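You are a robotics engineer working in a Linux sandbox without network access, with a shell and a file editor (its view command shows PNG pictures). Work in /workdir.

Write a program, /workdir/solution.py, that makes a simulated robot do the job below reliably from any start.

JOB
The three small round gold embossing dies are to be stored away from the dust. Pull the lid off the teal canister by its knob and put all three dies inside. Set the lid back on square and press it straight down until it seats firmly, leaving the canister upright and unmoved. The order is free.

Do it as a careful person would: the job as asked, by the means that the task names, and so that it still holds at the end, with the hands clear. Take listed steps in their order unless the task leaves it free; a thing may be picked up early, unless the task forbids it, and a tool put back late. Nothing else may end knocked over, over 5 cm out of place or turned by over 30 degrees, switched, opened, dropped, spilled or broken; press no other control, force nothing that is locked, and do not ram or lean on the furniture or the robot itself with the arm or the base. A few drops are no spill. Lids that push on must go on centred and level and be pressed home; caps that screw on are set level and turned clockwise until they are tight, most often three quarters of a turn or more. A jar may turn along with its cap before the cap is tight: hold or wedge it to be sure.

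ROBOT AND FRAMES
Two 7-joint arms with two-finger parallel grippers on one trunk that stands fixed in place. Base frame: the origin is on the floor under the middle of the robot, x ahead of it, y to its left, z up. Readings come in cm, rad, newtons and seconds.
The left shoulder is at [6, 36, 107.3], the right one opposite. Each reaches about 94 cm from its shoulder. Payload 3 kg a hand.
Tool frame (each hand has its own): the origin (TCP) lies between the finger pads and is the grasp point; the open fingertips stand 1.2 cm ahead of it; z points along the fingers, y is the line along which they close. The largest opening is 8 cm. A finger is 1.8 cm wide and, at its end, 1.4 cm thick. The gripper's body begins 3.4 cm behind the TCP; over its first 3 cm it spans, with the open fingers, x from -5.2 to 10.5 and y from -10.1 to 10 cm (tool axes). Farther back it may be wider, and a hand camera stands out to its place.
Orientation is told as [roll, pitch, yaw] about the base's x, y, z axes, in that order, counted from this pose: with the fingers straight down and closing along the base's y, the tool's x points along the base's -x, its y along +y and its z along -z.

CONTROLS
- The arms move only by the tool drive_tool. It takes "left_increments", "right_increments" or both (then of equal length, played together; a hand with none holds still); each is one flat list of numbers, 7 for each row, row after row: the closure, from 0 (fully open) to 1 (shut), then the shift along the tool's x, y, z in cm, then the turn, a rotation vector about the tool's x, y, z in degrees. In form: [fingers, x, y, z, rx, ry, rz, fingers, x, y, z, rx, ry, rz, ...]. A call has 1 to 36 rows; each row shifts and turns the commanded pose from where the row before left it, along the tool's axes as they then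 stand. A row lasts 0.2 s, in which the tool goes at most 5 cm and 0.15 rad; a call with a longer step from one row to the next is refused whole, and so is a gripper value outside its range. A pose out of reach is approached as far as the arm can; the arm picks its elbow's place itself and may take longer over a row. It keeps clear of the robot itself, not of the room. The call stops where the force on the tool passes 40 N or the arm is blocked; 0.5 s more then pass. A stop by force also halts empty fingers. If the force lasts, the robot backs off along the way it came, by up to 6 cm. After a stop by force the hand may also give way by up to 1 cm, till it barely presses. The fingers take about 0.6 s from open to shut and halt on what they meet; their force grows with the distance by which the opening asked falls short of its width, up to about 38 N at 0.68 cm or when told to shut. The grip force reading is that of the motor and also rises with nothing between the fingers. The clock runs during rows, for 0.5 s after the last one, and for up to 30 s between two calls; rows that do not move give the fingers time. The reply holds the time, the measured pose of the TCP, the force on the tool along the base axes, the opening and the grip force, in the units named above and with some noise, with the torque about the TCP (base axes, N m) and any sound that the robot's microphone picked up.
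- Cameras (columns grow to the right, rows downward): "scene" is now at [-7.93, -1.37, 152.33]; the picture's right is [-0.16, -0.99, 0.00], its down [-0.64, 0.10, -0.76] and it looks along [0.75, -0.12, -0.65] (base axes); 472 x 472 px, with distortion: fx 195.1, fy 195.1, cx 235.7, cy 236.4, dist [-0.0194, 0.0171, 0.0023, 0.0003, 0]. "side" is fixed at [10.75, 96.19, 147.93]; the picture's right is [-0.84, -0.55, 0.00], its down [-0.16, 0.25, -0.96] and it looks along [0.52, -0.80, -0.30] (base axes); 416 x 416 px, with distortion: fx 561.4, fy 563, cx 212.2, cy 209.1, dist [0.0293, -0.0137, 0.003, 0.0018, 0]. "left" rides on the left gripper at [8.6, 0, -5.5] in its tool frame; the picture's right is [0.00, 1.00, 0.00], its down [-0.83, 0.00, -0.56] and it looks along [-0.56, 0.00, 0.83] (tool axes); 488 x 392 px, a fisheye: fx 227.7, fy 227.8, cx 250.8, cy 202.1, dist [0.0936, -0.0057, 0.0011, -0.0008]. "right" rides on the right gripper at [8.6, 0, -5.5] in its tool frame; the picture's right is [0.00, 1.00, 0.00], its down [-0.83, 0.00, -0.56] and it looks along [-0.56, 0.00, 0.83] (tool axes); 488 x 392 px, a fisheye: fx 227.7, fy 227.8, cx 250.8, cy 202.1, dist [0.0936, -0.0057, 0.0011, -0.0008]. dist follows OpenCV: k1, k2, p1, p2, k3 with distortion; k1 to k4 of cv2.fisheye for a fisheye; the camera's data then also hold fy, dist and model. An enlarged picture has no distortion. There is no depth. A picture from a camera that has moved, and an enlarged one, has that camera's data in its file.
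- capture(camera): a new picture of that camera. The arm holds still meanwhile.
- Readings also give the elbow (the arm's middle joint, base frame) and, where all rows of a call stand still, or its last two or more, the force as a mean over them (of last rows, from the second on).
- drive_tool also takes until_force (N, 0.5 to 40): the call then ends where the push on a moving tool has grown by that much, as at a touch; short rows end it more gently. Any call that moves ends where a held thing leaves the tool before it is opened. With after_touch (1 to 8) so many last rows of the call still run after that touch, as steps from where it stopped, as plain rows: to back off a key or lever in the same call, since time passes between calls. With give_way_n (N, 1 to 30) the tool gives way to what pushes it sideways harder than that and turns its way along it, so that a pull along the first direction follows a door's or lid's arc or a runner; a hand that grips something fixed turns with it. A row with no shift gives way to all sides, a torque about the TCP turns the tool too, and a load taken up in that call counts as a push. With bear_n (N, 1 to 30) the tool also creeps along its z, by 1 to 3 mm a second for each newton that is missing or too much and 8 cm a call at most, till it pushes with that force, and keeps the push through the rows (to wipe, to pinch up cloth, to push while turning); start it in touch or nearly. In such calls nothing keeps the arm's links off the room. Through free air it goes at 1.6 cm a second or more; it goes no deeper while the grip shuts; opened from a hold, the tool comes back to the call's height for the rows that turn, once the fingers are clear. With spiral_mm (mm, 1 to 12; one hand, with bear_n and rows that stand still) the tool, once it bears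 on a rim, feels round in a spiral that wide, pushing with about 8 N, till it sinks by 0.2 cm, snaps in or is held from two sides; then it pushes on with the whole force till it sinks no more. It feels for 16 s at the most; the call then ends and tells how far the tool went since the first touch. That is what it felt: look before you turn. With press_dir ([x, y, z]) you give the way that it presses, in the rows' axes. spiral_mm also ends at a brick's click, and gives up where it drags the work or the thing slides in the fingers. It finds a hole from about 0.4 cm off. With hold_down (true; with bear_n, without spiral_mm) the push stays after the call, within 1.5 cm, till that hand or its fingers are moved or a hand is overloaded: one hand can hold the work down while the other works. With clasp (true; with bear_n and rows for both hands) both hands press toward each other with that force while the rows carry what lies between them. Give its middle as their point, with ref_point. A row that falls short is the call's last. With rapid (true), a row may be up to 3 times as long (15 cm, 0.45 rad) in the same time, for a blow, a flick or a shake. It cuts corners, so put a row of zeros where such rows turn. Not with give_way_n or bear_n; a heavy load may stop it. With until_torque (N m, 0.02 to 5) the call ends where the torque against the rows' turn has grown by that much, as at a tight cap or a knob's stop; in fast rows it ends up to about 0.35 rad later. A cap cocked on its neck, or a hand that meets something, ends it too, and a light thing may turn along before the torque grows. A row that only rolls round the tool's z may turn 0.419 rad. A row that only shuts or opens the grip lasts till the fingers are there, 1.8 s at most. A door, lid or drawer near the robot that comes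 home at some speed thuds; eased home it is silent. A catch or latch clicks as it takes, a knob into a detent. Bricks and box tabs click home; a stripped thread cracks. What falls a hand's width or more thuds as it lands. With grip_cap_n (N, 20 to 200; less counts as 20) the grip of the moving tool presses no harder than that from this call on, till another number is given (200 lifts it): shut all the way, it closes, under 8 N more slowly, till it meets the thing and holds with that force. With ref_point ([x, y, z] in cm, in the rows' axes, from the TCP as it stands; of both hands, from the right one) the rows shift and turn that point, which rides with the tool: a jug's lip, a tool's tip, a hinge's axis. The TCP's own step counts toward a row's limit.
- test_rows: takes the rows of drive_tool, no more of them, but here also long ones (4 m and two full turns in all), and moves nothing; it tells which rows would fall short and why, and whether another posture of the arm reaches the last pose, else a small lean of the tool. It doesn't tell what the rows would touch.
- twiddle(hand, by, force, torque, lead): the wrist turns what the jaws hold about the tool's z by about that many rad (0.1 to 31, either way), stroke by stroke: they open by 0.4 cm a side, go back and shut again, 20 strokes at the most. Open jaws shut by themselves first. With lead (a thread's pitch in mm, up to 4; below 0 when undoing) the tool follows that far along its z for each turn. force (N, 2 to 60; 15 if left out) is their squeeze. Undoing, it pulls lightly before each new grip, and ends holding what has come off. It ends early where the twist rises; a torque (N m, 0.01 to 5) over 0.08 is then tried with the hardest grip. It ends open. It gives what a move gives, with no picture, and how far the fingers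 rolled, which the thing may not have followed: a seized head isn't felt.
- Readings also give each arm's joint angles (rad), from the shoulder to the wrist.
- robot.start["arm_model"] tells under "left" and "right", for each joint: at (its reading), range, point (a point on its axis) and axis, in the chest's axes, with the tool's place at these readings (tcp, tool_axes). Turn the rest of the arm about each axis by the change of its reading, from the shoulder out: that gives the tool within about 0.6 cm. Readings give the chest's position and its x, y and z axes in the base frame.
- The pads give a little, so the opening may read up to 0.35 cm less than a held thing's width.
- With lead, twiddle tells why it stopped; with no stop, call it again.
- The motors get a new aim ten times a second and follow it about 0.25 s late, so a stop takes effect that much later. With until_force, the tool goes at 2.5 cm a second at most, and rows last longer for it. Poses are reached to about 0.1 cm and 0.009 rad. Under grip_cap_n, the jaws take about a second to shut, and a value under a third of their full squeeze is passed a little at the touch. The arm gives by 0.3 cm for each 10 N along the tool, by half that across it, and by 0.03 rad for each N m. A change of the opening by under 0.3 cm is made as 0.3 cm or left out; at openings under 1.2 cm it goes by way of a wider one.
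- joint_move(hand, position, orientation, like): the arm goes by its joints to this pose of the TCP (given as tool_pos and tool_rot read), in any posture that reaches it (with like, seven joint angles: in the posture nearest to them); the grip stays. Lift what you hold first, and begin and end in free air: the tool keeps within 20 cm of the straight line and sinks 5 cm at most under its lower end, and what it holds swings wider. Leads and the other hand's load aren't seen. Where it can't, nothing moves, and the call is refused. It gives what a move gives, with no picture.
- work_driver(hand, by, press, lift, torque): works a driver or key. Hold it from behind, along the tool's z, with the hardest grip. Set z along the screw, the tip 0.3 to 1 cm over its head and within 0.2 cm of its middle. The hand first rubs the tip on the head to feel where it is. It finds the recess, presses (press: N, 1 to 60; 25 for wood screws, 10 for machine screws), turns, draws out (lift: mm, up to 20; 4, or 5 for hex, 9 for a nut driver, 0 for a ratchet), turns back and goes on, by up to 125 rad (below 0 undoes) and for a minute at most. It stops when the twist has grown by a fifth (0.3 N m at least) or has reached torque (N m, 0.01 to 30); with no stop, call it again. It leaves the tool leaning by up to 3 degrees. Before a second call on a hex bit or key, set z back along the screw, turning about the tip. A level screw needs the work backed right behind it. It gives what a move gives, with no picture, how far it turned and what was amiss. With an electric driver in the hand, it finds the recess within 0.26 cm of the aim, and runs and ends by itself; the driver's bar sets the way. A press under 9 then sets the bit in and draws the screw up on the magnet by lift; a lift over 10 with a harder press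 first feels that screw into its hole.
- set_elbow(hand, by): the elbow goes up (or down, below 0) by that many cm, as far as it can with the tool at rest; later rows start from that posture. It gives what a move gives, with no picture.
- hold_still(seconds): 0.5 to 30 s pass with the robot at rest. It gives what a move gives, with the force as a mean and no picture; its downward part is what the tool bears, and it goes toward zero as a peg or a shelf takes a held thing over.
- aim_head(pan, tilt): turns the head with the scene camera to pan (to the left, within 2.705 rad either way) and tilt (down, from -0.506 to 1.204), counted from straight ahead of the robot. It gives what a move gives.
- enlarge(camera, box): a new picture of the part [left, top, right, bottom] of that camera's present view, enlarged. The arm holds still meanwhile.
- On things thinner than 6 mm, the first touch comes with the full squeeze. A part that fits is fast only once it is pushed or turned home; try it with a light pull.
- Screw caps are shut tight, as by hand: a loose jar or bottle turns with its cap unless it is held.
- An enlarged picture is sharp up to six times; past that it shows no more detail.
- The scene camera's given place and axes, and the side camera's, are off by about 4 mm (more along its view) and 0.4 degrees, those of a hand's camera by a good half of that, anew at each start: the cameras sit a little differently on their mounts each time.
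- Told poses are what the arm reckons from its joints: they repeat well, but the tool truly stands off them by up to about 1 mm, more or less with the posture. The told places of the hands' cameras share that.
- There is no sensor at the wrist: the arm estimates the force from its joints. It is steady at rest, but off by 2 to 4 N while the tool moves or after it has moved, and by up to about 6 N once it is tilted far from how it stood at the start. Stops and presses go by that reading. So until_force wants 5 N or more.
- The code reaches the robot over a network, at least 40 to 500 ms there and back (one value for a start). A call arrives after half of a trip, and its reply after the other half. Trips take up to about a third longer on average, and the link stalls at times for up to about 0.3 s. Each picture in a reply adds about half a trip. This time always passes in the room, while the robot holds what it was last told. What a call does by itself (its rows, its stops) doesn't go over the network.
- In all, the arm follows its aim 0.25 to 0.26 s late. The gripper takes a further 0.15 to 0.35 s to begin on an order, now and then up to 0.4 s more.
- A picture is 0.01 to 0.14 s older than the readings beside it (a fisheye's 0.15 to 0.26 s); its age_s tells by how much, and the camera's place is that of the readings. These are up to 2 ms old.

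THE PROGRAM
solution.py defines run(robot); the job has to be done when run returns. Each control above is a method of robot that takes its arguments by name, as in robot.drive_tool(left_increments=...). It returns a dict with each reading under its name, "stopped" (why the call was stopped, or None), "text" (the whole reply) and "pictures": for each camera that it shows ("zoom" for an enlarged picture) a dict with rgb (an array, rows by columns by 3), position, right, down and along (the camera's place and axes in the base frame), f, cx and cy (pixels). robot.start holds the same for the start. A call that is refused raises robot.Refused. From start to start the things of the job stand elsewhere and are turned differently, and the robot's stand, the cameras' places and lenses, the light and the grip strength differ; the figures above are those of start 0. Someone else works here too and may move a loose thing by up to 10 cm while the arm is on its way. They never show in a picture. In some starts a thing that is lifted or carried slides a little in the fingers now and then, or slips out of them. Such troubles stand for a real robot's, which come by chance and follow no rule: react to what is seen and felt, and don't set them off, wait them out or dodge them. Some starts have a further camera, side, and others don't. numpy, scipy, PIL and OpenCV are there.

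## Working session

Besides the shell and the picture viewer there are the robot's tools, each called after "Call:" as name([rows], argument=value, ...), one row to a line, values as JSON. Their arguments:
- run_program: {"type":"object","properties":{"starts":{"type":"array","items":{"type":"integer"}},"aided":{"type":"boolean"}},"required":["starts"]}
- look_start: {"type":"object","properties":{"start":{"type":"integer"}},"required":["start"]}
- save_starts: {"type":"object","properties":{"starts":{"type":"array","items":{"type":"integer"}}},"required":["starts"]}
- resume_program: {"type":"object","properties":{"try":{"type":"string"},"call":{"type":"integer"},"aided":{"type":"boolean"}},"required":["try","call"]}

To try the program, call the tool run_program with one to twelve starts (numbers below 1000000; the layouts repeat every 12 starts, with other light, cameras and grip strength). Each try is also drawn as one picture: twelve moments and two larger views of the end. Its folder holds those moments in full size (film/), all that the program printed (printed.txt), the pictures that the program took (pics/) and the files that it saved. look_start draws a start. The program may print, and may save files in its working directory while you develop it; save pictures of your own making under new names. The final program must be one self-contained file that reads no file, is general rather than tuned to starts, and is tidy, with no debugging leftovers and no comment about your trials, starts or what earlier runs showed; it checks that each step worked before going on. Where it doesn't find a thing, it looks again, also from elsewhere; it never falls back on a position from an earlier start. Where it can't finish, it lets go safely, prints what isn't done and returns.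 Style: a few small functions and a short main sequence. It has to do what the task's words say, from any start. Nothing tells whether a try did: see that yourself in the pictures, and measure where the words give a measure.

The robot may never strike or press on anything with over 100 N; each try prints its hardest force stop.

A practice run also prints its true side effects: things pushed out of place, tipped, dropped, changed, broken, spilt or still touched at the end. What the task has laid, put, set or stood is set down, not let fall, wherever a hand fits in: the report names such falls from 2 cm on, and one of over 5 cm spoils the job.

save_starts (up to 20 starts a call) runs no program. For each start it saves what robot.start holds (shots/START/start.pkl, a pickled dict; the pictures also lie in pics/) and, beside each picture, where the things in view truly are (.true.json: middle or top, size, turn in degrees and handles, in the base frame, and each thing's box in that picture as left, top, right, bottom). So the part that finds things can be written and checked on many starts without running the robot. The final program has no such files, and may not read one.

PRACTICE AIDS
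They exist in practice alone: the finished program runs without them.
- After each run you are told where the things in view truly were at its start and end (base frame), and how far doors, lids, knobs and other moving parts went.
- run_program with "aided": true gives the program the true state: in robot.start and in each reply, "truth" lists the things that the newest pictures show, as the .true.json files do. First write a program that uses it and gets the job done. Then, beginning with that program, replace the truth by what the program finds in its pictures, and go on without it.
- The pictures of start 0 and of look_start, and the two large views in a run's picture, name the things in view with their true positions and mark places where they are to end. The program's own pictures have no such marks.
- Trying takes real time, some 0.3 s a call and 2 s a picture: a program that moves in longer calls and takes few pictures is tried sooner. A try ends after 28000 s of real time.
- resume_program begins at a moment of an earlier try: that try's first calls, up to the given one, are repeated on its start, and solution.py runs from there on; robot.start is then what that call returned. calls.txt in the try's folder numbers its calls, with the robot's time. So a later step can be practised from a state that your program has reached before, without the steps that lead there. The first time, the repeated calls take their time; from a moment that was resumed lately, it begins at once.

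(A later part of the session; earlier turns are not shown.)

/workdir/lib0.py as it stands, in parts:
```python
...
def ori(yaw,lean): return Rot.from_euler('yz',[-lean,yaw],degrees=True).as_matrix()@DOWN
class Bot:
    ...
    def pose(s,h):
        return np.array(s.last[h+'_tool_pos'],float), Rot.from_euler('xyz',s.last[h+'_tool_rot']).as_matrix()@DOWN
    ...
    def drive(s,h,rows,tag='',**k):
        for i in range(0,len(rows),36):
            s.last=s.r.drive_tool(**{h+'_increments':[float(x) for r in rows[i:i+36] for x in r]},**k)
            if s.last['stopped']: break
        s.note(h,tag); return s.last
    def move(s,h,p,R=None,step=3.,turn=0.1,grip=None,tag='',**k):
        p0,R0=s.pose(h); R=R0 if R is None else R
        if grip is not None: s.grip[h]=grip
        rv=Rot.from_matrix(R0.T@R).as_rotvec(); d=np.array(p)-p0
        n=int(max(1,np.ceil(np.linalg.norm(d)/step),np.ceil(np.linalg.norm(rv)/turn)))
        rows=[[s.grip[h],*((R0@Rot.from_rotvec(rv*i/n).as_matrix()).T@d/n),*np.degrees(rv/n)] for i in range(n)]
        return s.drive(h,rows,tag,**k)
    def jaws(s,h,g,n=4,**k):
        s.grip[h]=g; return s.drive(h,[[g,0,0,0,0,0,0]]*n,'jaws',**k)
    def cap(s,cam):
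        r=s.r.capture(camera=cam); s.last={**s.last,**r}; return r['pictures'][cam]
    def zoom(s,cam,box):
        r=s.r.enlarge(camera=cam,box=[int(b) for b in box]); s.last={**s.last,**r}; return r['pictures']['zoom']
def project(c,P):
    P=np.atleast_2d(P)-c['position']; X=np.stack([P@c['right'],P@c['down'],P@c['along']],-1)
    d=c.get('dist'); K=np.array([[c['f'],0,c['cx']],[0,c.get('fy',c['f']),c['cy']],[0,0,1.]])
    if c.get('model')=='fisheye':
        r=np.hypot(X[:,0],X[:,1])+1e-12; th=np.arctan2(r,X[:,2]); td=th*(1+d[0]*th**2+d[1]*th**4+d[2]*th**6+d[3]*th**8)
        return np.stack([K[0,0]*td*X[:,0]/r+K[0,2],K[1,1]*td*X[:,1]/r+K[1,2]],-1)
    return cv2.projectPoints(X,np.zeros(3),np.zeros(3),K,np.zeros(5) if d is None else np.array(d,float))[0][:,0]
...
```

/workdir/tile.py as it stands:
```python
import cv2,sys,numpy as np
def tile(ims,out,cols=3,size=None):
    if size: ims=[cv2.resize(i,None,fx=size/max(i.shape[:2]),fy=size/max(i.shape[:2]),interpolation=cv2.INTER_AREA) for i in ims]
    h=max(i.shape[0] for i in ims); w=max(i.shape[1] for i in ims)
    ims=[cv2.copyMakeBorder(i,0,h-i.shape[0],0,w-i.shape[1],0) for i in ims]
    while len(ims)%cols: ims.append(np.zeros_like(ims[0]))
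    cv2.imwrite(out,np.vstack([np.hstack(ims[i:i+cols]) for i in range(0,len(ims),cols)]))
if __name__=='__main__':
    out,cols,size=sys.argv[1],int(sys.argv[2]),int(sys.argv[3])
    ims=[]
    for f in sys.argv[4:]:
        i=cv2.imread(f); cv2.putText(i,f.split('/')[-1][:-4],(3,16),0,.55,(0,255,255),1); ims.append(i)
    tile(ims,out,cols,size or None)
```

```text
     T lid [80.7, -1.7, 109.9] -90.0 7 [107.1, 112.8] [[80.5, -1.7, 111.7]]
[down] t=26.2 right p=[80.88, -1.63, 107.99] r=[-0.3, -22.3, 0.0] F=[-1.7, 0.0, 3.2] T=[-0.44, -0.13, 0.02] w=1.92 g=41.2 q4=1.014 stop=None
[push] t=27.6 right p=[81.01, -1.67, 107.34] r=[0.3, -21.8, -0.2] F=[-0.7, 1.1, -2.5] T=[-0.16, -0.07, -0.19] w=1.92 g=41.4 q4=1.014 stop=None
[push] t=29.0 right p=[81.01, -1.64, 107.17] r=[0.3, -21.8, -0.2] F=[-0.9, 0.7, -2.9] T=[-0.13, -0.05, -0.03] w=1.92 g=41.2 q4=1.019 stop=None
[push] t=30.3 right p=[81.0, -1.66, 107.04] r=[0.3, -21.8, -0.2] F=[-0.6, 0.8, -3.0] T=[-0.08, -0.19, -0.02] w=1.92 g=40.9 q4=1.021 stop=None
[push] t=31.7 right p=[81.0, -1.66, 106.97] r=[0.3, -21.7, -0.2] F=[-0.3, 0.6, -1.8] T=[-0.2, -0.03, -0.01] w=1.92 g=41.1 q4=1.023 stop=None
[push] t=33.0 right p=[81.07, -1.69, 106.88] r=[0.4, -21.7, -0.2] F=[-0.6, 0.4, 0.1] T=[-0.18, -0.02, -0.06] w=1.92 g=41.1 q4=1.019 stop=None
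[push] t=34.4 right p=[81.04, -1.69, 106.79] r=[0.4, -21.7, -0.2] F=[0.5, 0.9, 2.2] T=[-0.24, 0.08, -0.02] w=1.92 g=40.9 q4=1.023 stop=None
     ['heard: snap']
[jaws] t=37.2 right p=[81.04, -1.69, 106.78] r=[0.4, -21.7, -0.2] F=[0.2, 0.7, -1.8] T=[-0.27, 0.0, 0.01] w=4.42 g=0.2 q4=1.025 stop=None
[] t=38.7 right p=[76.75, -1.7, 117.09] r=[-0.3, -22.2, 0.0] F=[0.7, -0.8, -2.8] T=[-0.08, 0.03, 0.09] w=4.42 g=0.1 q4=1.08 stop=None
     T canister [82.2, -1.8, 97.3] -90.0 7 [89.9, 104.6] 
     T lid [81.3, -1.8, 104.8] -90.0 7 [101.9, 107.6] [[81.1, -1.8, 106.5]]

start 34: the program ran to its end; ended at 43 s after 31 calls; force stops 0; side effects: none; picture: runs/004_start34/film.png
truly, at the start (base frame, cm): canister middle [72.2, 3.2, 97.3], turned -90.0 degrees; embossing die middle [67.0, 16.7, 91.3], turned 147.0 degrees; embossing die middle [53.9, -12.5, 91.3], turned -40.0 degrees; embossing die middle [61.1, 7.9, 91.3], turned 15.0 degrees; lid middle [71.3, 3.2, 104.8], turned -90.0 degrees; hot embosser lever middle [88.4, 2.8, 119.3], turned to -0.0 degrees (shut 0.0, open 90.0); blank tag middle [58.0, -22.0, 90.4], turned -92.0 degrees; blank tag middle [58.0, -22.0, 90.1], turned -87.0 degrees; blank tag middle [58.0, -28.8, 90.4], turned -91.0 degrees; blank tag middle [58.0, -28.8, 90.1], turned -92.0 degrees
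truly, at the end (base frame, cm): canister middle [72.4, 2.8, 97.3], turned -90.0 degrees; embossing die middle [67.0, 16.7, 91.3], turned 147.0 degrees; embossing die middle [53.9, -12.5, 91.3], turned -40.0 degrees; embossing die middle [61.1, 7.9, 91.3], turned 15.0 degrees; lid middle [71.5, 2.8, 104.8], turned -90.0 degrees; hot embosser lever middle [88.4, 2.8, 119.3], turned to -0.0 degrees (shut 0.0, open 90.0); hot embosser ram middle [88.0, 8.0, 102.6], slid to -0.0 (shut -0.2, open 4.1); hot embosser switch middle [82.7, -13.0, 93.2], turned to -0.0 degrees (shut 0.0, open 48.0); blank tag middle [58.0, -22.0, 90.4], turned -92.0 degrees; blank tag middle [58.0, -22.0, 90.1], turned -87.0 degrees; gift card board middle [66.0, 38.0, 91.0], turned -95.0 degrees; gift card board middle [66.0, 38.0, 90.7], turned -90.0 degrees; gift card board middle [66.0, 37.7, 90.4], turned -87.0 degrees; gift card board middle [66.0, 37.8, 90.1], turned -86.0 degrees; blank tag middle [58.0, -28.8, 90.4], turned -91.0 degrees; blank tag middle [58.0, -28.8, 90.1], turned -92.0 degrees
truly, parts that move: hot embosser lever turns from 0 (shut) to 90 (open) degrees: -0 at the start, -0 to -0 on the way, -0 at the end; tag punch lever turns from 0 (shut) to 70 (open) degrees: -0 at the start, -0 to -0 on the way, -0 at the end; hot embosser ram slides from -2 (shut) to 41 (open) mm: -0 at the start, -0 to -0 on the way, -0 at the end; hot embosser switch turns from 0 (shut) to 48 (open) degrees: -0 at the start, -0 to -0 on the way, -0 at the end; top grey drawer cabinet drawer slides from 0 (shut) to 315 (open) mm: 0 at the start, 0 to 0 on the way, 0 at the end
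[71.08, 3.2, 106.79] r=[-0.1, -6.8, 0.0] F=[-2.1, 1.4, -1.4] T=[-0.14, -0.26, -0.08] w=1.93 g=44.1 q4=1.138 stop=None
[pull] t=19.1 right p=[71.07, 3.19, 106.89] r=[-0.1, -6.8, 0.0] F=[-2.2, 0.4, -1.2] T=[-0.11, -0.28, -0.09] w=1.93 g=44.3 q4=1.136 stop=None
     ['heard: pop']
[pull] t=20.5 right p=[71.08, 3.16, 106.98] r=[-0.1, -6.8, 0.0] F=[-1.8, -0.2, -2.2] T=[-0.04, -0.24, -0.08] w=1.93 g=44.2 q4=1.134 stop=None
[pull] t=22.0 right p=[71.08, 3.19, 107.16] r=[-0.1, -6.8, 0.0] F=[-2.4, -0.2, -2.9] T=[0.01, -0.3, -0.05] w=1.93 g=44.5 q4=1.129 stop=None
[lift] t=23.8 right p=[70.49, 3.21, 111.87] r=[-0.1, -6.7, 0.1] F=[-3.4, 0.4, -3.1] T=[0.04, -0.36, -0.02] w=1.93 g=44.1 q4=1.031 stop=None
     T canister [72.2, 3.2, 97.3] -90.0 7 [90.0, 104.6] 
     T lid [70.7, 3.3, 109.9] -90.0 7 [106.9, 112.8] [[70.5, 3.2, 111.6]]
[down] t=26.7 right p=[70.96, 3.25, 107.95] r=[-0.6, -6.9, -0.1] F=[-4.3, -1.1, 3.2] T=[-0.28, -0.2, -0.19] w=1.93 g=43.3 q4=1.108 stop=None
[push] t=28.1 right p=[70.96, 3.2, 107.79] r=[-0.6, -7.0, 0.0] F=[-3.3, -1.5, 4.6] T=[-0.24, -0.29, -0.12] w=1.93 g=44.3 q4=1.117 stop=None
[push] t=29.6 right p=[71.0, 3.19, 107.59] r=[-0.6, -6.9, 0.0] F=[-5.0, -0.2, 4.1] T=[-0.34, -0.31, -0.15] w=1.93 g=44.1 q4=1.119 stop=None
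[push] t=31.0 right p=[71.04, 3.25, 107.08] r=[0.4, -7.0, 0.0] F=[-1.0, 0.7, -0.6] T=[0.05, -0.13, -0.02] w=1.93 g=43.9 q4=1.148 stop=None
[push] t=32.5 right p=[71.11, 3.27, 107.05] r=[0.5, -7.0, 0.0] F=[-2.4, 1.8, 1.9] T=[0.1, -0.15, 0.03] w=1.93 g=43.5 q4=1.143 stop=None
[push] t=33.9 right p=[71.09, 3.26, 107.02] r=[0.7, -7.1, -0.1] F=[0.2, 2.2, 2.8] T=[0.22, -0.01, -0.01] w=1.93 g=44.6 q4=1.152 stop=None
[push] t=35.4 right p=[71.09, 3.32, 107.0] r=[0.8, -7.2, 0.1] F=[-4.9, 1.2, 4.8] T=[0.29, -0.32, 0.05] w=1.93 g=43.8 q4=1.154 stop=None
[push] t=36.8 right p=[71.07, 3.37, 106.86] r=[0.8, -7.2, 0.1] F=[-5.2, 0.7, 6.0] T=[0.37, -0.29, 0.1] w=1.93 g=44.1 q4=1.155 stop=None
[push] t=38.3 right p=[71.12, 3.32, 106.72] r=[0.8, -7.3, 0.1] F=[-4.0, 0.8, 5.0] T=[0.27, -0.28, 0.06] w=1.93 g=44.0 q4=1.157 stop=None
     ['heard: snap']
[jaws] t=40.8 right p=[71.12, 3.31, 106.72] r=[0.8, -7.3, 0.0] F=[-2.7, 0.0, -3.6] T=[0.03, -0.35, -0.02] w=4.41 g=0.1 q4=1.161 stop=None
[] t=42.4 right p=[66.86, 3.22, 116.96] r=[-0.6, -6.8, 0.2] F=[-1.6, 0.6, -3.1] T=[-0.07, -0.19, -0.1] w=4.41 g=0.1 q4=1.101 stop=None
     T canister [72.4, 2.8, 97.3] -90.0 7 [89.9, 104.6] 
     T lid [71.5, 2.8, 104.8] -90.0 7 [101.9, 107.6] [[71.3, 2.8, 106.5]]

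start 35: the program ran to its end; ended at 31 s after 29 calls; force stops 0; side effects: none; picture: runs/004_start35/film.png
truly, at the start (base frame, cm): canister middle [82.2, -6.8, 97.3], turned -90.0 degrees; embossing die middle [75.5, 18.1, 91.3], turned -69.0 degrees; embossing die middle [70.1, -12.8, 91.3], turned 95.0 degrees; embossing die middle [62.2, 8.5, 91.3], turned 171.0 degrees; lid middle [81.3, -6.8, 104.8], turned -90.0 degrees; blank tag middle [68.0, -32.0, 90.4], turned -92.0 degrees; blank tag middle [68.0, -32.0, 90.1], turned -87.0 degrees; blank tag middle [68.0, -38.8, 90.4], turned -91.0 degrees; blank tag middle [68.0, -38.8, 90.1], turned -92.0 degrees; hot embosser lever middle [98.4, -7.2, 119.3], turned to -0.0 degrees (shut 0.0, open 90.0); blank tag middle [68.0, -45.6, 90.4], turned -89.0 degrees; blank tag middle [68.0, -45.6, 90.1], turned -93.0 degrees; gift card board middle [76.0, 28.0, 91.0], turned -95.0 degrees; gift card board middle [76.0, 27.9, 90.7], turned -90.0 degrees; hot embosser switch middle [92.7, -23.0, 93.2], turned to -0.0 degrees (shut 0.0, open 48.0); gift card board middle [76.0, 27.7, 90.4], turned -87.0 degrees
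truly, at the end (base frame, cm): canister middle [82.2, -6.8, 97.3], turned -90.0 degrees; embossing die middle [75.5, 18.1, 91.3], turned -69.0 degrees; embossing die middle [70.1, -12.8, 91.3], turned 95.0 degrees; embossing die middle [62.2, 8.5, 91.3], turned 171.0 degrees; lid middle [81.3, -6.8, 104.8], turned -90.0 degrees; hot embosser lever middle [98.4, -7.2, 119.3], turned to -0.0 degrees (shut 0.0, open 90.0); hot embosser ram middle [98.0, -2.0, 102.6], slid to -0.0 (shut -0.2, open 4.1); hot embosser switch middle [92.7, -23.0, 93.2], turned to -0.0 degrees (shut 0.0, open 48.0); blank tag middle [68.0, -32.0, 90.4], turned -92.0 degrees; blank tag middle [68.0, -32.0, 90.1], turned -87.0 degrees; blank tag middle [68.0, -38.8, 90.4], turned -91.0 degrees; blank tag middle [68.0, -38.8, 90.1], turned -92.0 degrees; gift card board middle [76.0, 28.0, 91.0], turned -95.0 degrees; gift card board middle [76.0, 27.7, 90.4], turned -87.0 degrees; gift card board middle [76.0, 27.9, 90.7], turned -90.0 degrees; gift card board middle [76.0, 27.8, 90.1], turned -86.0 degrees
truly, parts that move: hot embosser lever turns from 0 (shut) to 90 (open) degrees: -0 at the start, -0 to -0 on the way, -0 at the end; hot embosser switch turns from 0 (shut) to 48 (open) degrees: -0 at the start, -0 to -0 on the way, -0 at the end; hot embosser ram slides from -2 (shut) to 41 (open) mm: -0 at the start, -0 to -0 on the way, -0 at the end; top grey drawer cabinet drawer slides from 0 (shut) to 315 (open) mm: 0 at the start, 0 to 0 on the way, 0 at the end
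=[80.77, -6.77, 109.41] r=[-0.2, -22.0, 0.1] F=[-0.6, -1.1, 0.4] T=[0.17, 0.12, 0.04] w=4.4 g=0.1 q4=1.176 stop=None
[] t=11.6 right p=[81.05, -6.86, 106.91] r=[0.3, -22.1, -0.1] F=[-0.1, -1.1, 1.7] T=[0.06, 0.19, -0.08] w=4.4 g=0.0 q4=1.215 stop=None
[jaws] t=13.3 right p=[81.04, -6.85, 106.91] r=[0.3, -22.1, -0.1] F=[-0.3, -0.8, 1.8] T=[0.03, 0.2, -0.1] w=1.99 g=26.0 q4=1.215 stop=None
[pull] t=14.5 right p=[81.04, -6.84, 107.02] r=[0.3, -22.1, -0.1] F=[0.1, -0.9, 0.7] T=[0.01, 0.13, -0.06] w=1.99 g=25.7 q4=1.213 stop=None
     ['heard: pop']
[pull] t=15.7 right p=[81.04, -6.83, 107.13] r=[0.3, -22.1, -0.1] F=[0.2, -0.8, -0.2] T=[0.02, 0.16, -0.07] w=1.99 g=25.8 q4=1.211 stop=None
[pull] t=16.8 right p=[81.02, -6.83, 107.26] r=[0.3, -22.1, -0.1] F=[0.1, -1.0, -0.3] T=[-0.03, 0.15, -0.06] w=1.99 g=26.2 q4=1.21 stop=None
[lift] t=18.4 right p=[80.44, -6.82, 111.98] r=[0.3, -22.0, -0.1] F=[-0.6, -0.9, -2.0] T=[0.13, 0.0, 0.12] w=1.99 g=25.9 q4=1.148 stop=None
     T canister [82.2, -6.8, 97.3] -90.0 7 [90.0, 104.6] 
     T lid [80.6, -6.8, 110.0] -90.0 7 [107.1, 112.8] [[80.4, -6.8, 111.7]]
[down] t=20.2 right p=[81.03, -6.87, 107.5] r=[0.3, -22.1, -0.1] F=[-0.5, -0.7, 0.4] T=[0.04, -0.02, 0.03] w=1.99 g=25.8 q4=1.206 stop=None
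[push] t=21.3 right p=[81.01, -6.86, 107.4] r=[0.3, -22.1, -0.1] F=[-0.2, -0.5, 0.7] T=[-0.01, 0.04, 0.05] w=1.99 g=25.9 q4=1.208 stop=None
[push] t=22.5 right p=[81.05, -6.86, 107.3] r=[0.3, -22.1, -0.1] F=[0.3, -0.4, 0.8] T=[0.0, 0.1, 0.05] w=1.99 g=26.3 q4=1.21 stop=None
[push] t=23.7 right p=[81.04, -6.85, 107.13] r=[0.3, -22.1, -0.1] F=[0.3, 0.0, 0.7] T=[0.01, 0.13, 0.03] w=1.99 g=26.5 q4=1.213 stop=None
[push] t=24.8 right p=[81.03, -6.87, 107.02] r=[0.3, -22.1, -0.1] F=[0.1, 0.0, 1.2] T=[0.02, 0.08, 0.01] w=1.99 g=26.1 q4=1.215 stop=None
[push] t=26.2 right p=[81.05, -6.85, 106.99] r=[0.3, -22.1, -0.1] F=[-1.2, 0.0, 3.6] T=[0.0, 0.08, -0.02] w=1.99 g=25.8 q4=1.211 stop=None
[push] t=27.4 right p=[81.06, -6.83, 106.9] r=[0.3, -22.1, -0.1] F=[-0.7, -0.2, 4.9] T=[-0.1, 0.13, 0.01] w=1.99 g=25.6 q4=1.215 stop=None
     ['heard: snap']
[jaws] t=29.6 right p=[81.05, -6.84, 106.9] r=[0.2, -22.1, -0.1] F=[-0.2, -0.4, 0.8] T=[-0.04, 0.11, 0.0] w=4.4 g=0.0 q4=1.215 stop=None
[] t=30.9 right p=[76.8, -6.86, 117.19] r=[0.2, -22.1, 0.0] F=[-0.7, -1.1, -0.4] T=[0.13, 0.02, 0.0] w=4.4 g=0.1 q4=1.251 stop=None
     T canister [82.2, -6.8, 97.3] -90.0 7 [90.0, 104.6] 
     T lid [81.3, -6.8, 104.8] -90.0 7 [101.9, 107.6] [[81.1, -6.8, 106.5]]
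```

```bash
cd /workdir; ls runs/004_start25/film runs/004_start25/pics | tr '\n' ' '; cat runs/004_start25/calls.txt | tr '\n' ';'; python3 tile.py v/a.png 4 400 runs/004_start25/pics/*zoom.png $(ls runs/004_start25/pics/*right.png | tail -1) runs/004_start30/pics/*zoom.png $(ls runs/004_start30/pics/*right.png | tail -1)
```

```text
runs/004_start25/film: 00_0s.png 01_5s.png 02_5s.png 03_11s.png 04_16s.png 05_22s.png 06_22s.png 07_27s.png 08_32s.png 09_38s.png 10_38s.png 11_42s.png  runs/004_start25/pics: 000_left.json 000_left.png 000_right.json 000_right.png 000_scene.json 000_scene.png 000_side.json 000_side.png 002_left.json 002_left.png 003_right.json 003_right.png 005_left.json 005_left.png 006_right.json 006_right.png 010_right.json 010_right.png 011_zoom.json 011_zoom.png 022_right.json 022_right.png 023_zoom.json 023_zoom.png 040_zoom.json 040_zoom.png 1 2.5 s drive_tool;2 2.7 s capture;3 3.0 s capture;4 4.7 s drive_tool;5 4.9 s capture;6 5.3 s capture;7 7.7 s drive_tool;8 10.0 s drive_tool;9 10.2 s capture;10 10.5 s enlarge;11 12.0 s drive_tool;12 13.8 s drive_tool;13 15.8 s drive_tool;14 17.1 s drive_tool;15 18.4 s drive_tool;16 19.8 s drive_tool;17 21.8 s drive_tool;18 22.0 s capture;19 22.4 s enlarge;20 24.2 s drive_tool;21 25.6 s drive_tool;22 26.9 s drive_tool;23 28.2 s drive_tool;24 29.6 s drive_tool;25 31.0 s drive_tool;26 32.3 s drive_tool;27 33.7 s drive_tool;28 35.0 s drive_tool;29 36.4 s drive_tool;30 37.7 s drive_tool;31 39.9 s drive_tool;32 41.6 s drive_tool;33 41.8 s enlarge;
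```

View /workdir/v/a.png

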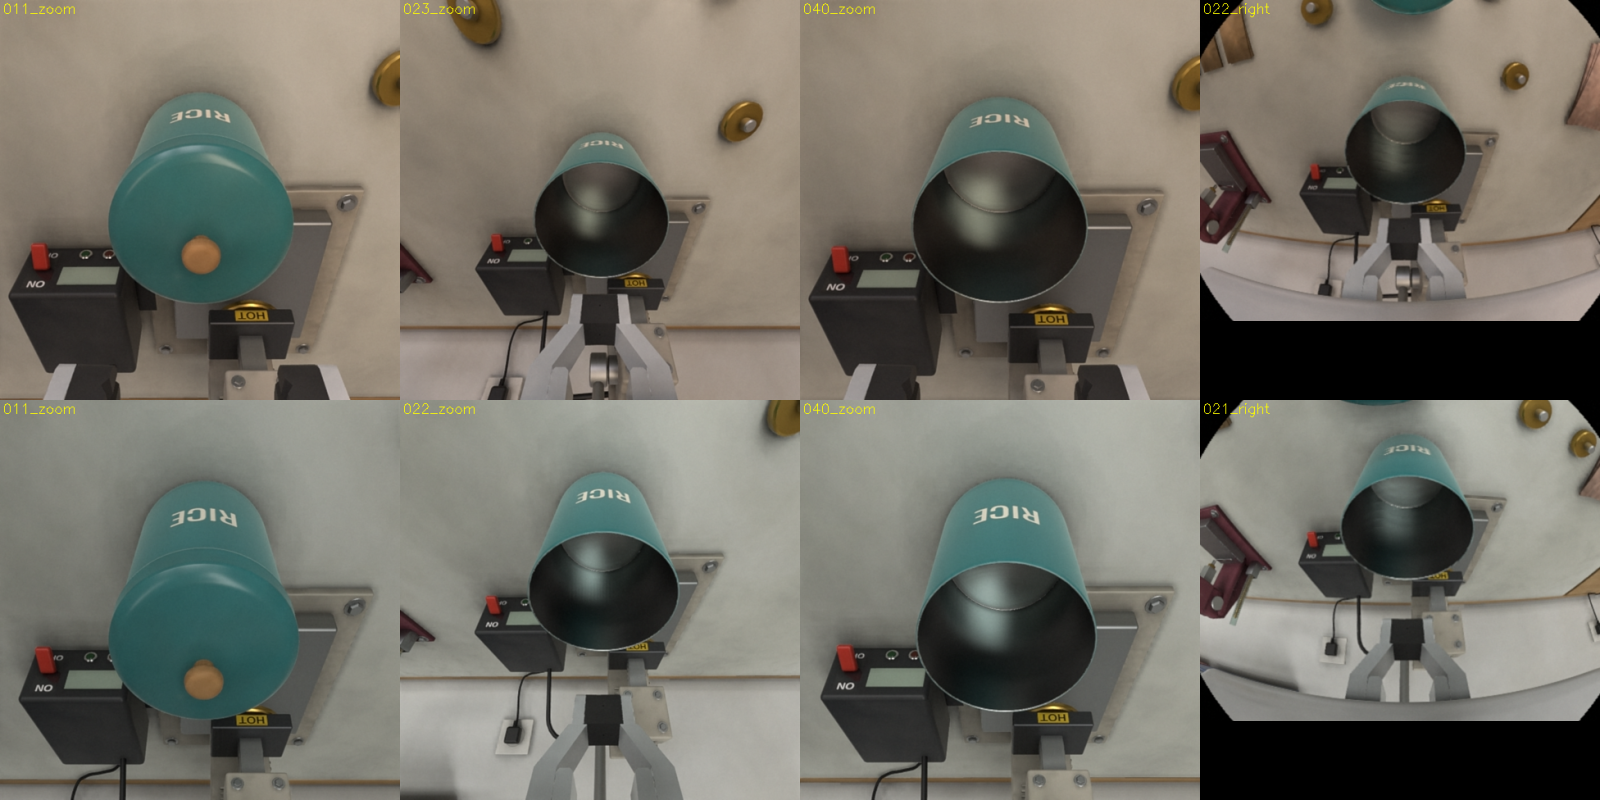

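```bash
cd /workdir; cat lib0.py > solution.py; cat >> solution.py <<'E'
def run(robot):
    b=Bot(robot); h='right'; b.note=lambda *a:None
    ax=-ori(0,7)[:,2]; p0,R0=b.pose(h); up=R0.T@ax
    for i in range(12):
        r=b.drive(h,[[1,*(up*.6),0,0,0]],'lift')
        b.zoom(h,[190,215,310,335])
        L=[(t['centre'],t['tilt'],t['handles'][0]) for t in b.last['truth'] if t['name']=='lid']
        print(r['t'],r[h+'_tool_pos'],r[h+'_grip_width'],r[h+'_finger_force'],(r['stopped'] or '')[:12],L)
        if r[h+'_grip_width']<.5: break
    b.cap('side'); b.cap('scene')
E
```

```text
(no output)
```

Call:
resume_program(try="004_start25", call=16, aided=true)

```text
start 25: the program ran to its end; ended at 31 s after 18 calls; force stops 0; side effects: canister/cap on the floor; picture: runs/005_start25/film.png
truly, at the start (base frame, cm): canister middle [72.2, -6.8, 97.3], turned -90.0 degrees; embossing die middle [66.6, 9.0, 91.3], turned 174.0 degrees; embossing die middle [58.1, -17.6, 91.3], turned -106.0 degrees; embossing die middle [55.1, 3.4, 91.3], turned -151.0 degrees; lid middle [71.3, -6.8, 104.8], turned -90.0 degrees; gift card board middle [66.0, 28.0, 91.0], turned -95.0 degrees; gift card board middle [66.0, 28.0, 90.7], turned -90.0 degrees; gift card board middle [66.0, 27.7, 90.4], turned -87.0 degrees; gift card board middle [66.0, 27.8, 90.1], turned -86.0 degrees; hot embosser lever middle [88.4, -7.2, 119.3], turned to -0.0 degrees (shut 0.0, open 90.0)
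truly, at the end (base frame, cm): canister middle [72.2, -6.8, 97.3], turned -90.0 degrees; embossing die middle [66.6, 9.0, 91.3], turned 174.0 degrees; embossing die middle [58.1, -17.6, 91.3], turned -106.0 degrees; embossing die middle [55.1, 3.4, 91.3], turned -151.0 degrees; hot embosser lever middle [88.4, -7.2, 119.3], turned to -0.0 degrees (shut 0.0, open 90.0); hot embosser ram middle [88.0, -2.0, 102.6], slid to -0.0 (shut -0.2, open 4.1); hot embosser switch middle [82.7, -23.0, 93.2], turned to -0.0 degrees (shut 0.0, open 48.0); blank tag middle [58.0, -32.0, 90.4], turned -92.0 degrees; blank tag middle [58.0, -32.0, 90.1], turned -87.0 degrees; blank tag middle [58.0, -38.8, 90.4], turned -91.0 degrees; blank tag middle [58.0, -38.8, 90.1], turned -92.0 degrees; gift card board middle [66.0, 28.0, 91.0], turned -95.0 degrees; gift card board middle [66.0, 27.7, 90.4], turned -87.0 degrees; gift card board middle [66.0, 28.0, 90.7], turned -90.0 degrees; gift card board middle [66.0, 27.8, 90.1], turned -86.0 degrees; top grey drawer cabinet drawer middle [69.9, -10.0, 70.1], slid to 0.0 (shut 0.0, open 31.5)
truly, parts that move: hot embosser lever turns from 0 (shut) to 90 (open) degrees: -0 at the start, -0 to -0 on the way, -0 at the end; hot embosser switch turns from 0 (shut) to 48 (open) degrees: -0 at the start, -0 to -0 on the way, -0 at the end; hot embosser ram slides from -2 (shut) to 41 (open) mm: -0 at the start, -0 to -0 on the way, -0 at the end; top grey drawer cabinet drawer slides from 0 (shut) to 315 (open) mm: 0 at the start, 0 to 0 on the way, 0 at the end
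20.7 [70.91, -6.8, 107.82] 1.9 41.7  [([71.1, -6.9, 105.8], 7, [70.9, -6.9, 107.5])]
22.0 [70.84, -6.82, 108.28] 1.9 42.1  [([71.1, -6.9, 106.4], 7, [70.8, -6.9, 108.1])]
23.3 [70.74, -6.8, 108.99] 1.9 41.9  [([71.0, -6.9, 106.9], 7, [70.8, -6.9, 108.7])]
24.7 [70.7, -6.82, 109.48] 1.9 41.6  [([70.9, -6.9, 107.6], 7, [70.7, -6.9, 109.3])]
26.0 [70.61, -6.82, 110.15] 1.9 42.0  [([70.8, -6.9, 108.2], 7, [70.6, -6.9, 109.9])]
27.3 [70.6, -6.84, 110.73] 1.9 42.5  [([70.8, -6.9, 108.8], 7, [70.6, -6.9, 110.5])]
28.5 [70.48, -6.79, 111.39] 1.15 0.1  [([63.2, -5.2, 100.8], 61, [61.7, -4.9, 101.6])]
29.4 [70.49, -6.83, 111.39] 0.0 32.4 stopped in r []
```

```bash
cd /workdir; python3 tile.py v/a.png 4 400 $(ls runs/005_start25/pics/*zoom.png | tail -5) $(ls runs/005_start25/pics/*side.png | tail -1) $(ls runs/005_start25/pics/*scene.png | tail -1)
```

```text
(no output)
```

View /workdir/v/a.png

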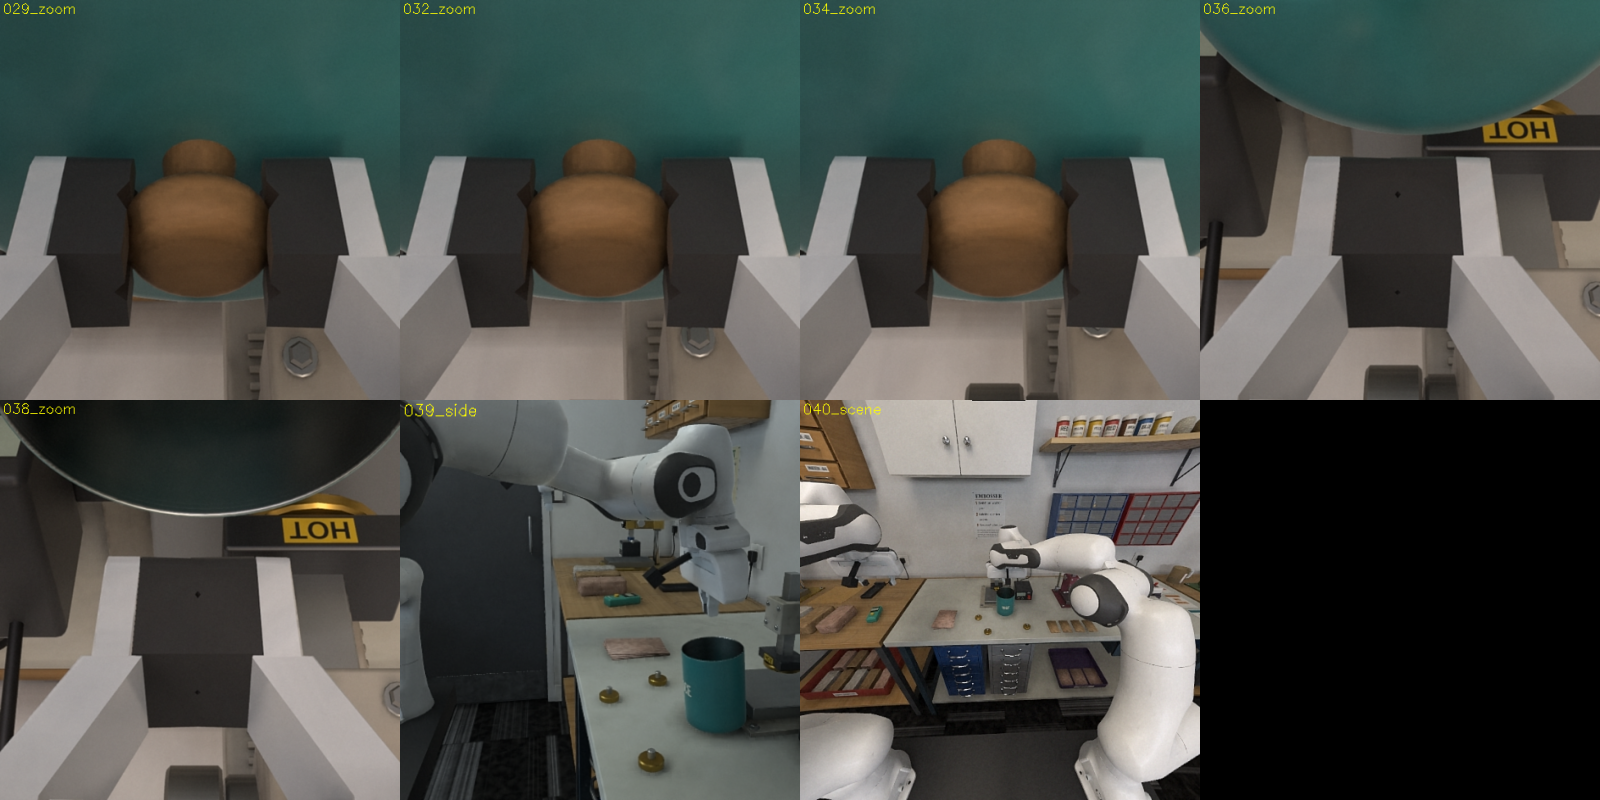

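```bash
cd /workdir; cat > exp_slip.py <<'E'
def run(robot):
    b=Bot(robot); h='right'; b.note=lambda *a:None
    b.cap(h)
    k=np.array([t for t in b.last['truth'] if t['name']=='lid'][0]['handles'][0])
    ax=-ori(0,7)[:,2]
    R=ori(0,7 if k[0]<73 else 15 if k[0]<78 else 22)@Rot.from_euler('z',-YAW,degrees=True).as_matrix()
    b.move(h,k+ax*8+[-2,0,0],R,grip=.45); b.move(h,k+ax*3,R); b.move(h,k+ax*.3,R,step=1,until_force=8)
    b.jaws(h,1.); p0,R0=b.pose(h); up=R0.T@ax
    r=b.drive(h,[[1,*(up*1.),0,0,0]]*5,'lift')
    print(r['t'],r[h+'_tool_pos'],r[h+'_grip_width'],(r['stopped'] or '')[:12])
    for i in range(5):
        b.cap('side'); print(b.last['t'],[(t['centre'],t['tilt']) for t in b.last['truth'] if t['name']=='lid'])
    robot.hold_still(seconds=3); b.cap('scene');  print(b.last['t'],[(t['centre'],t['tilt']) for t in b.last['truth'] if t['name']=='lid'])
E
(cat lib0.py; echo YAW=90; cat exp_slip.py) > solution.py
```

```text
(no output)
```

Call:
resume_program(try="004_start25", call=10, aided=true)

```text
start 25: the program ran to its end; ended at 28 s after 13 calls; force stops 0; side effects: canister/cap on the floor; picture: runs/006_start25/film.png
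truly, at the start (base frame, cm): canister middle [72.2, -6.8, 97.3], turned -90.0 degrees; embossing die middle [66.6, 9.0, 91.3], turned 174.0 degrees; embossing die middle [58.1, -17.6, 91.3], turned -106.0 degrees; embossing die middle [55.1, 3.4, 91.3], turned -151.0 degrees; lid middle [71.3, -6.8, 104.8], turned -90.0 degrees; gift card board middle [66.0, 28.0, 91.0], turned -95.0 degrees; gift card board middle [66.0, 28.0, 90.7], turned -90.0 degrees; gift card board middle [66.0, 27.7, 90.4], turned -87.0 degrees; gift card board middle [66.0, 27.8, 90.1], turned -86.0 degrees; hot embosser lever middle [88.4, -7.2, 119.3], turned to -0.0 degrees (shut 0.0, open 90.0)
truly, at the end (base frame, cm): canister middle [72.1, -6.8, 97.3], turned -90.0 degrees; embossing die middle [66.6, 9.0, 91.3], turned 174.0 degrees; embossing die middle [58.1, -17.6, 91.3], turned -106.0 degrees; embossing die middle [55.1, 3.4, 91.3], turned -151.0 degrees; hot embosser lever middle [88.4, -7.2, 119.3], turned to -0.0 degrees (shut 0.0, open 90.0); hot embosser ram middle [88.0, -2.0, 102.6], slid to -0.0 (shut -0.2, open 4.1); hot embosser switch middle [82.7, -23.0, 93.2], turned to -0.0 degrees (shut 0.0, open 48.0); blank tag middle [58.0, -32.0, 90.4], turned -92.0 degrees; blank tag middle [58.0, -32.0, 90.1], turned -87.0 degrees; blank tag middle [58.0, -38.8, 90.4], turned -91.0 degrees; blank tag middle [58.0, -38.8, 90.1], turned -92.0 degrees; gift card board middle [66.0, 28.0, 91.0], turned -95.0 degrees; gift card board middle [66.0, 27.7, 90.4], turned -87.0 degrees; gift card board middle [66.0, 28.0, 90.7], turned -90.0 degrees; gift card board middle [66.0, 27.8, 90.1], turned -86.0 degrees; top grey drawer cabinet drawer middle [69.9, -10.0, 70.1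], slid to 0.0 (shut 0.0, open 31.5)
truly, parts that move: hot embosser lever turns from 0 (shut) to 90 (open) degrees: -0 at the start, -0 to -0 on the way, -0 at the end; hot embosser switch turns from 0 (shut) to 48 (open) degrees: -0 at the start, -0 to -0 on the way, -0 at the end; hot embosser ram slides from -2 (shut) to 41 (open) mm: -0 at the start, -0 to -0 on the way, -0 at the end; top grey drawer cabinet drawer slides from 0 (shut) to 315 (open) mm: 0 at the start, 0 to 0 on the way, 0 at the end
22.0 [70.55, -6.83, 111.65] 0.0 stopped in r
22.0 [([48.2, -3.0, 90.8], 73)]
22.0 []
22.0 []
22.0 []
22.0 []
22.0 []
```

Call:
resume_program(try="004_start30", call=10, aided=true)

```text
start 30: the program ran to its end; ended at 26 s after 13 calls; force stops 0; side effects: canister/cap on the floor; picture: runs/007_start30/film.png
truly, at the start (base frame, cm): canister middle [82.2, -1.8, 97.3], turned -90.0 degrees; embossing die middle [75.2, 22.5, 91.3], turned -170.0 degrees; embossing die middle [64.9, -8.9, 91.3], turned -135.0 degrees; embossing die middle [73.2, 13.2, 91.3], turned -1.0 degrees; blank tag middle [68.0, -27.0, 90.4], turned -92.0 degrees; lid middle [81.3, -1.8, 104.8], turned -90.0 degrees; gift card board middle [76.0, 33.0, 91.0], turned -95.0 degrees; blank tag middle [68.0, -27.0, 90.1], turned -87.0 degrees; gift card board middle [76.0, 32.9, 90.7], turned -90.0 degrees; gift card board middle [76.0, 32.7, 90.4], turned -87.0 degrees; gift card board middle [76.0, 32.8, 90.1], turned -86.0 degrees; blank tag middle [68.0, -33.8, 90.4], turned -91.0 degrees; blank tag middle [68.0, -33.8, 90.1], turned -92.0 degrees; blank tag middle [68.0, -40.6, 90.4], turned -89.0 degrees; blank tag middle [68.0, -40.6, 90.1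], turned -93.0 degrees; hot embosser lever middle [98.4, -2.2, 119.3], turned to -0.0 degrees (shut 0.0, open 90.0)
truly, at the end (base frame, cm): canister middle [82.4, -1.9, 97.3], turned -90.0 degrees; embossing die middle [75.2, 22.5, 91.3], turned -170.0 degrees; embossing die middle [64.9, -8.9, 91.3], turned -135.0 degrees; embossing die middle [73.2, 13.2, 91.3], turned -1.0 degrees; hot embosser lever middle [98.4, -2.2, 119.3], turned to -0.0 degrees (shut 0.0, open 90.0); hot embosser ram middle [98.0, 3.0, 102.6], slid to -0.0 (shut -0.2, open 4.1); hot embosser switch middle [92.7, -18.0, 93.2], turned to -0.0 degrees (shut 0.0, open 48.0); blank tag middle [68.0, -27.0, 90.4], turned -92.0 degrees; blank tag middle [68.0, -27.0, 90.1], turned -87.0 degrees; blank tag middle [68.0, -33.8, 90.4], turned -91.0 degrees; blank tag middle [68.0, -33.8, 90.1], turned -92.0 degrees; gift card board middle [76.0, 33.0, 91.0], turned -95.0 degrees; gift card board middle [76.0, 32.7, 90.4], turned -87.0 degrees; gift card board middle [76.0, 32.9, 90.7], turned -90.0 degrees; gift card board middle [76.0, 32.8, 90.1], turned -86.0 degrees; top grey drawer cabinet drawer middle [79.9, -5.0, 70.1], slid to 0.0 (shut 0.0, open 31.5)
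truly, parts that move: hot embosser lever turns from 0 (shut) to 90 (open) degrees: -0 at the start, -0 to -0 on the way, -0 at the end; hot embosser ram slides from -2 (shut) to 41 (open) mm: -0 at the start, -0 to -0 on the way, -0 at the end; hot embosser switch turns from 0 (shut) to 48 (open) degrees: -0 at the start, -0 to -0 on the way, -0 at the end; top grey drawer cabinet drawer slides from 0 (shut) to 315 (open) mm: 0 at the start, 0 to 0 on the way, 0 at the end
21.1 [80.43, -1.77, 111.83] 0.0 stopped in r
21.1 []
21.1 []
21.1 []
21.1 []
21.1 []
21.1 []
```

```bash
cd /workdir; cat lib0.py > solution.py; cat >> solution.py <<'E'
def run(robot):
    b=Bot(robot); h='right'; b.note=lambda *a:None
    ax=-ori(0,7)[:,2]; p0,R0=b.pose(h); up=R0.T@ax
    for n in range(3):
        r=b.drive(h,[[1,*(up*.8),0,0,0]]*5)
        b.jaws(h,.5,1)
        for i in range(2):
            b.cap(h); L=[t for t in b.last['truth'] if t['name']=='lid']; print(b.last['t'],[(t['centre'],t['tilt']) for t in L])
        if not L or L[0]['centre'][2]<100: return
        b.move(h,np.array(L[0]['handles'][0])+ax*.3,R0,step=1); b.jaws(h,1.)
E
```

```text
(no output)
```

Call:
resume_program(try="004_start26", call=16, aided=true)

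```text
start 26: the program ran to its end; ended at 35 s after 16 calls; force stops 0; side effects: canister/cap on the floor; picture: runs/008_start26/film.png
truly, at the start (base frame, cm): canister middle [72.2, -11.8, 97.3], turned -90.0 degrees; embossing die middle [74.0, 2.4, 91.3], turned -179.0 degrees; embossing die middle [60.6, -19.3, 91.3], turned -66.0 degrees; embossing die middle [57.2, -1.2, 91.3], turned 160.0 degrees; lid middle [71.3, -11.8, 104.8], turned -90.0 degrees; gift card board middle [66.0, 23.0, 91.0], turned -95.0 degrees; gift card board middle [66.0, 23.0, 90.7], turned -90.0 degrees; gift card board middle [66.0, 22.7, 90.4], turned -87.0 degrees; gift card board middle [66.0, 22.8, 90.1], turned -86.0 degrees
truly, at the end (base frame, cm): canister middle [72.3, -11.7, 97.3], turned -89.0 degrees; embossing die middle [74.0, 2.4, 91.3], turned -179.0 degrees; embossing die middle [60.6, -19.3, 91.3], turned -66.0 degrees; embossing die middle [57.2, -1.2, 91.3], turned 160.0 degrees; hot embosser lever middle [88.4, -12.2, 119.3], turned to -0.0 degrees (shut 0.0, open 90.0); hot embosser ram middle [88.0, -7.0, 102.6], slid to -0.0 (shut -0.2, open 4.1); hot embosser switch middle [82.7, -28.0, 93.2], turned to -0.0 degrees (shut 0.0, open 48.0); blank tag middle [58.0, -37.0, 90.4], turned -92.0 degrees; blank tag middle [58.0, -37.0, 90.1], turned -87.0 degrees; blank tag middle [58.0, -43.8, 90.4], turned -91.0 degrees; blank tag middle [58.0, -43.8, 90.1], turned -92.0 degrees; gift card board middle [66.0, 23.0, 91.0], turned -95.0 degrees; gift card board middle [66.0, 22.7, 90.4], turned -87.0 degrees; gift card board middle [66.0, 23.0, 90.7], turned -90.0 degrees; gift card board middle [66.0, 22.8, 90.1], turned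 -86.0 degrees; top grey drawer cabinet drawer middle [69.9, -15.0, 70.1], slid to 0.0 (shut 0.0, open 31.5)
truly, parts that move: hot embosser lever turns from 0 (shut) to 90 (open) degrees: -0 at the start, -0 to -0 on the way, -0 at the end; hot embosser switch turns from 0 (shut) to 48 (open) degrees: -0 at the start, -0 to -0 on the way, -0 at the end; hot embosser ram slides from -2 (shut) to 41 (open) mm: -0 at the start, -0 to -0 on the way, -0 at the end; top grey drawer cabinet drawer slides from 0 (shut) to 315 (open) mm: 0 at the start, 0 to 0 on the way, 0 at the end
21.0 [([70.6, -11.9, 105.5], 17)]
21.0 [([70.6, -11.9, 105.5], 17)]
28.0 [([69.5, -11.8, 105.5], 22)]
28.0 [([69.5, -11.8, 105.5], 22)]
34.7 []
34.7 []
```

```bash
cd /workdir; ls runs/004_start24; python3 - <<'E'
import pickle,cv2,numpy as np,colorsys
from tile import tile
from lib0 import *
ims=[]
for s in (24,29,33):
    D=pickle.load(open(f'runs/004_start{s}/data.pkl','rb'))
    ims+=[D[k]['rgb'][...,::-1].copy() for k in ('l0','r1','z1')]
tile(ims,'v/a.png',3)
def hsv(c,P,r=1):
    u,v=np.round(project(c,np.array(P))[0]).astype(int); p=c['rgb'][v-r:v+r+1,u-r:u+r+1].reshape(-1,3).mean(0)
    h=colorsys.rgb_to_hsv(*p); return f"{h[0]*360:3.0f}/{h[1]:.2f}/{h[2]:3.0f}"
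for s in range(24,36):
    D=pickle.load(open(f'runs/004_start{s}/data.pkl','rb')); c=D['r1']; T=c['truth']+D['l1']['truth']
    can=np.array([t for t in T if t['name']=='canister'][0]['centre'])
    dies=[t['centre'] for t in T if t['name']=='embossing die'][:2]
    print(s,c['f'],'die',[hsv(c,np.array(d)+[-1.2,0,0],0) for d in dies],'tag',hsv(c,can+[-14.2,-25.2,-7]),'card',hsv(D['l1'],can+[-6.2,34.8,-6.2]),'bench',hsv(c,can+[-3,-20,-7.3],3),'lid',hsv(c,can+[-3,-2,7.5]),'knob',hsv(c,can+[-1.2,0,10]))
E
```

```text
calls.txt
data.pkl
film
film.png
pics
printed.txt
solution.py
24 227.7 die [' 44/0.58/106', ' 47/0.59/103'] tag  36/0.38/132 card  26/0.22/161 bench 134/0.04/164 lid 182/0.47/118 knob  75/0.15/113
25 227.7 die [' 38/0.73/ 88', ' 37/0.70/110'] tag  30/0.50/134 card  24/0.28/123 bench  34/0.20/155 lid 169/0.41/104 knob  29/0.52/162
26 227.7 die [' 41/0.69/ 95', ' 43/0.70/103'] tag  35/0.42/127 card  24/0.29/131 bench  56/0.10/132 lid 174/0.47/100 knob  33/0.52/148
27 227.7 die [' 38/0.67/ 92', ' 41/0.65/115'] tag  34/0.45/157 card  26/0.34/191 bench  50/0.11/177 lid 174/0.43/112 knob 118/0.14/104
28 227.7 die [' 38/0.70/125', ' 38/0.70/125'] tag  31/0.48/153 card  24/0.32/157 bench  38/0.16/177 lid 171/0.41/129 knob  37/0.41/170
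29 227.7 die [' 40/0.72/ 99', ' 41/0.65/116'] tag  33/0.42/130 card  25/0.31/191 bench  52/0.07/154 lid 179/0.44/116 knob  35/0.37/152
30 227.7 die [' 39/0.70/ 91', ' 40/0.65/124'] tag  34/0.40/150 card  22/0.26/141 bench  61/0.07/174 lid 178/0.44/120 knob  41/0.31/139
31 227.7 die [' 39/0.71/ 83', ' 40/0.64/ 97'] tag  33/0.43/137 card  23/0.27/171 bench  49/0.09/151 lid 176/0.45/ 90 knob  42/0.30/102
32 227.7 die [' 41/0.58/115', ' 39/0.59/109'] tag  33/0.39/132 card  15/0.15/128 bench  54/0.03/162 lid 183/0.43/117 knob 178/0.36/106
33 227.7 die [' 41/0.65/ 81', ' 46/0.63/ 92'] tag  34/0.41/116 card  24/0.31/157 bench  61/0.06/140 lid 182/0.45/100 knob  44/0.27/113
34 227.7 die [' 39/0.75/ 77', ' 40/0.66/121'] tag  34/0.47/140 card  25/0.28/168 bench  51/0.13/157 lid 170/0.46/ 91 knob 144/0.24/ 83
35 227.7 die [' 42/0.76/ 62', ' 44/0.73/ 73'] tag  34/0.44/109 card  19/0.23/145 bench  57/0.08/129 lid 178/0.47/ 91 knob  62/0.20/ 90
```

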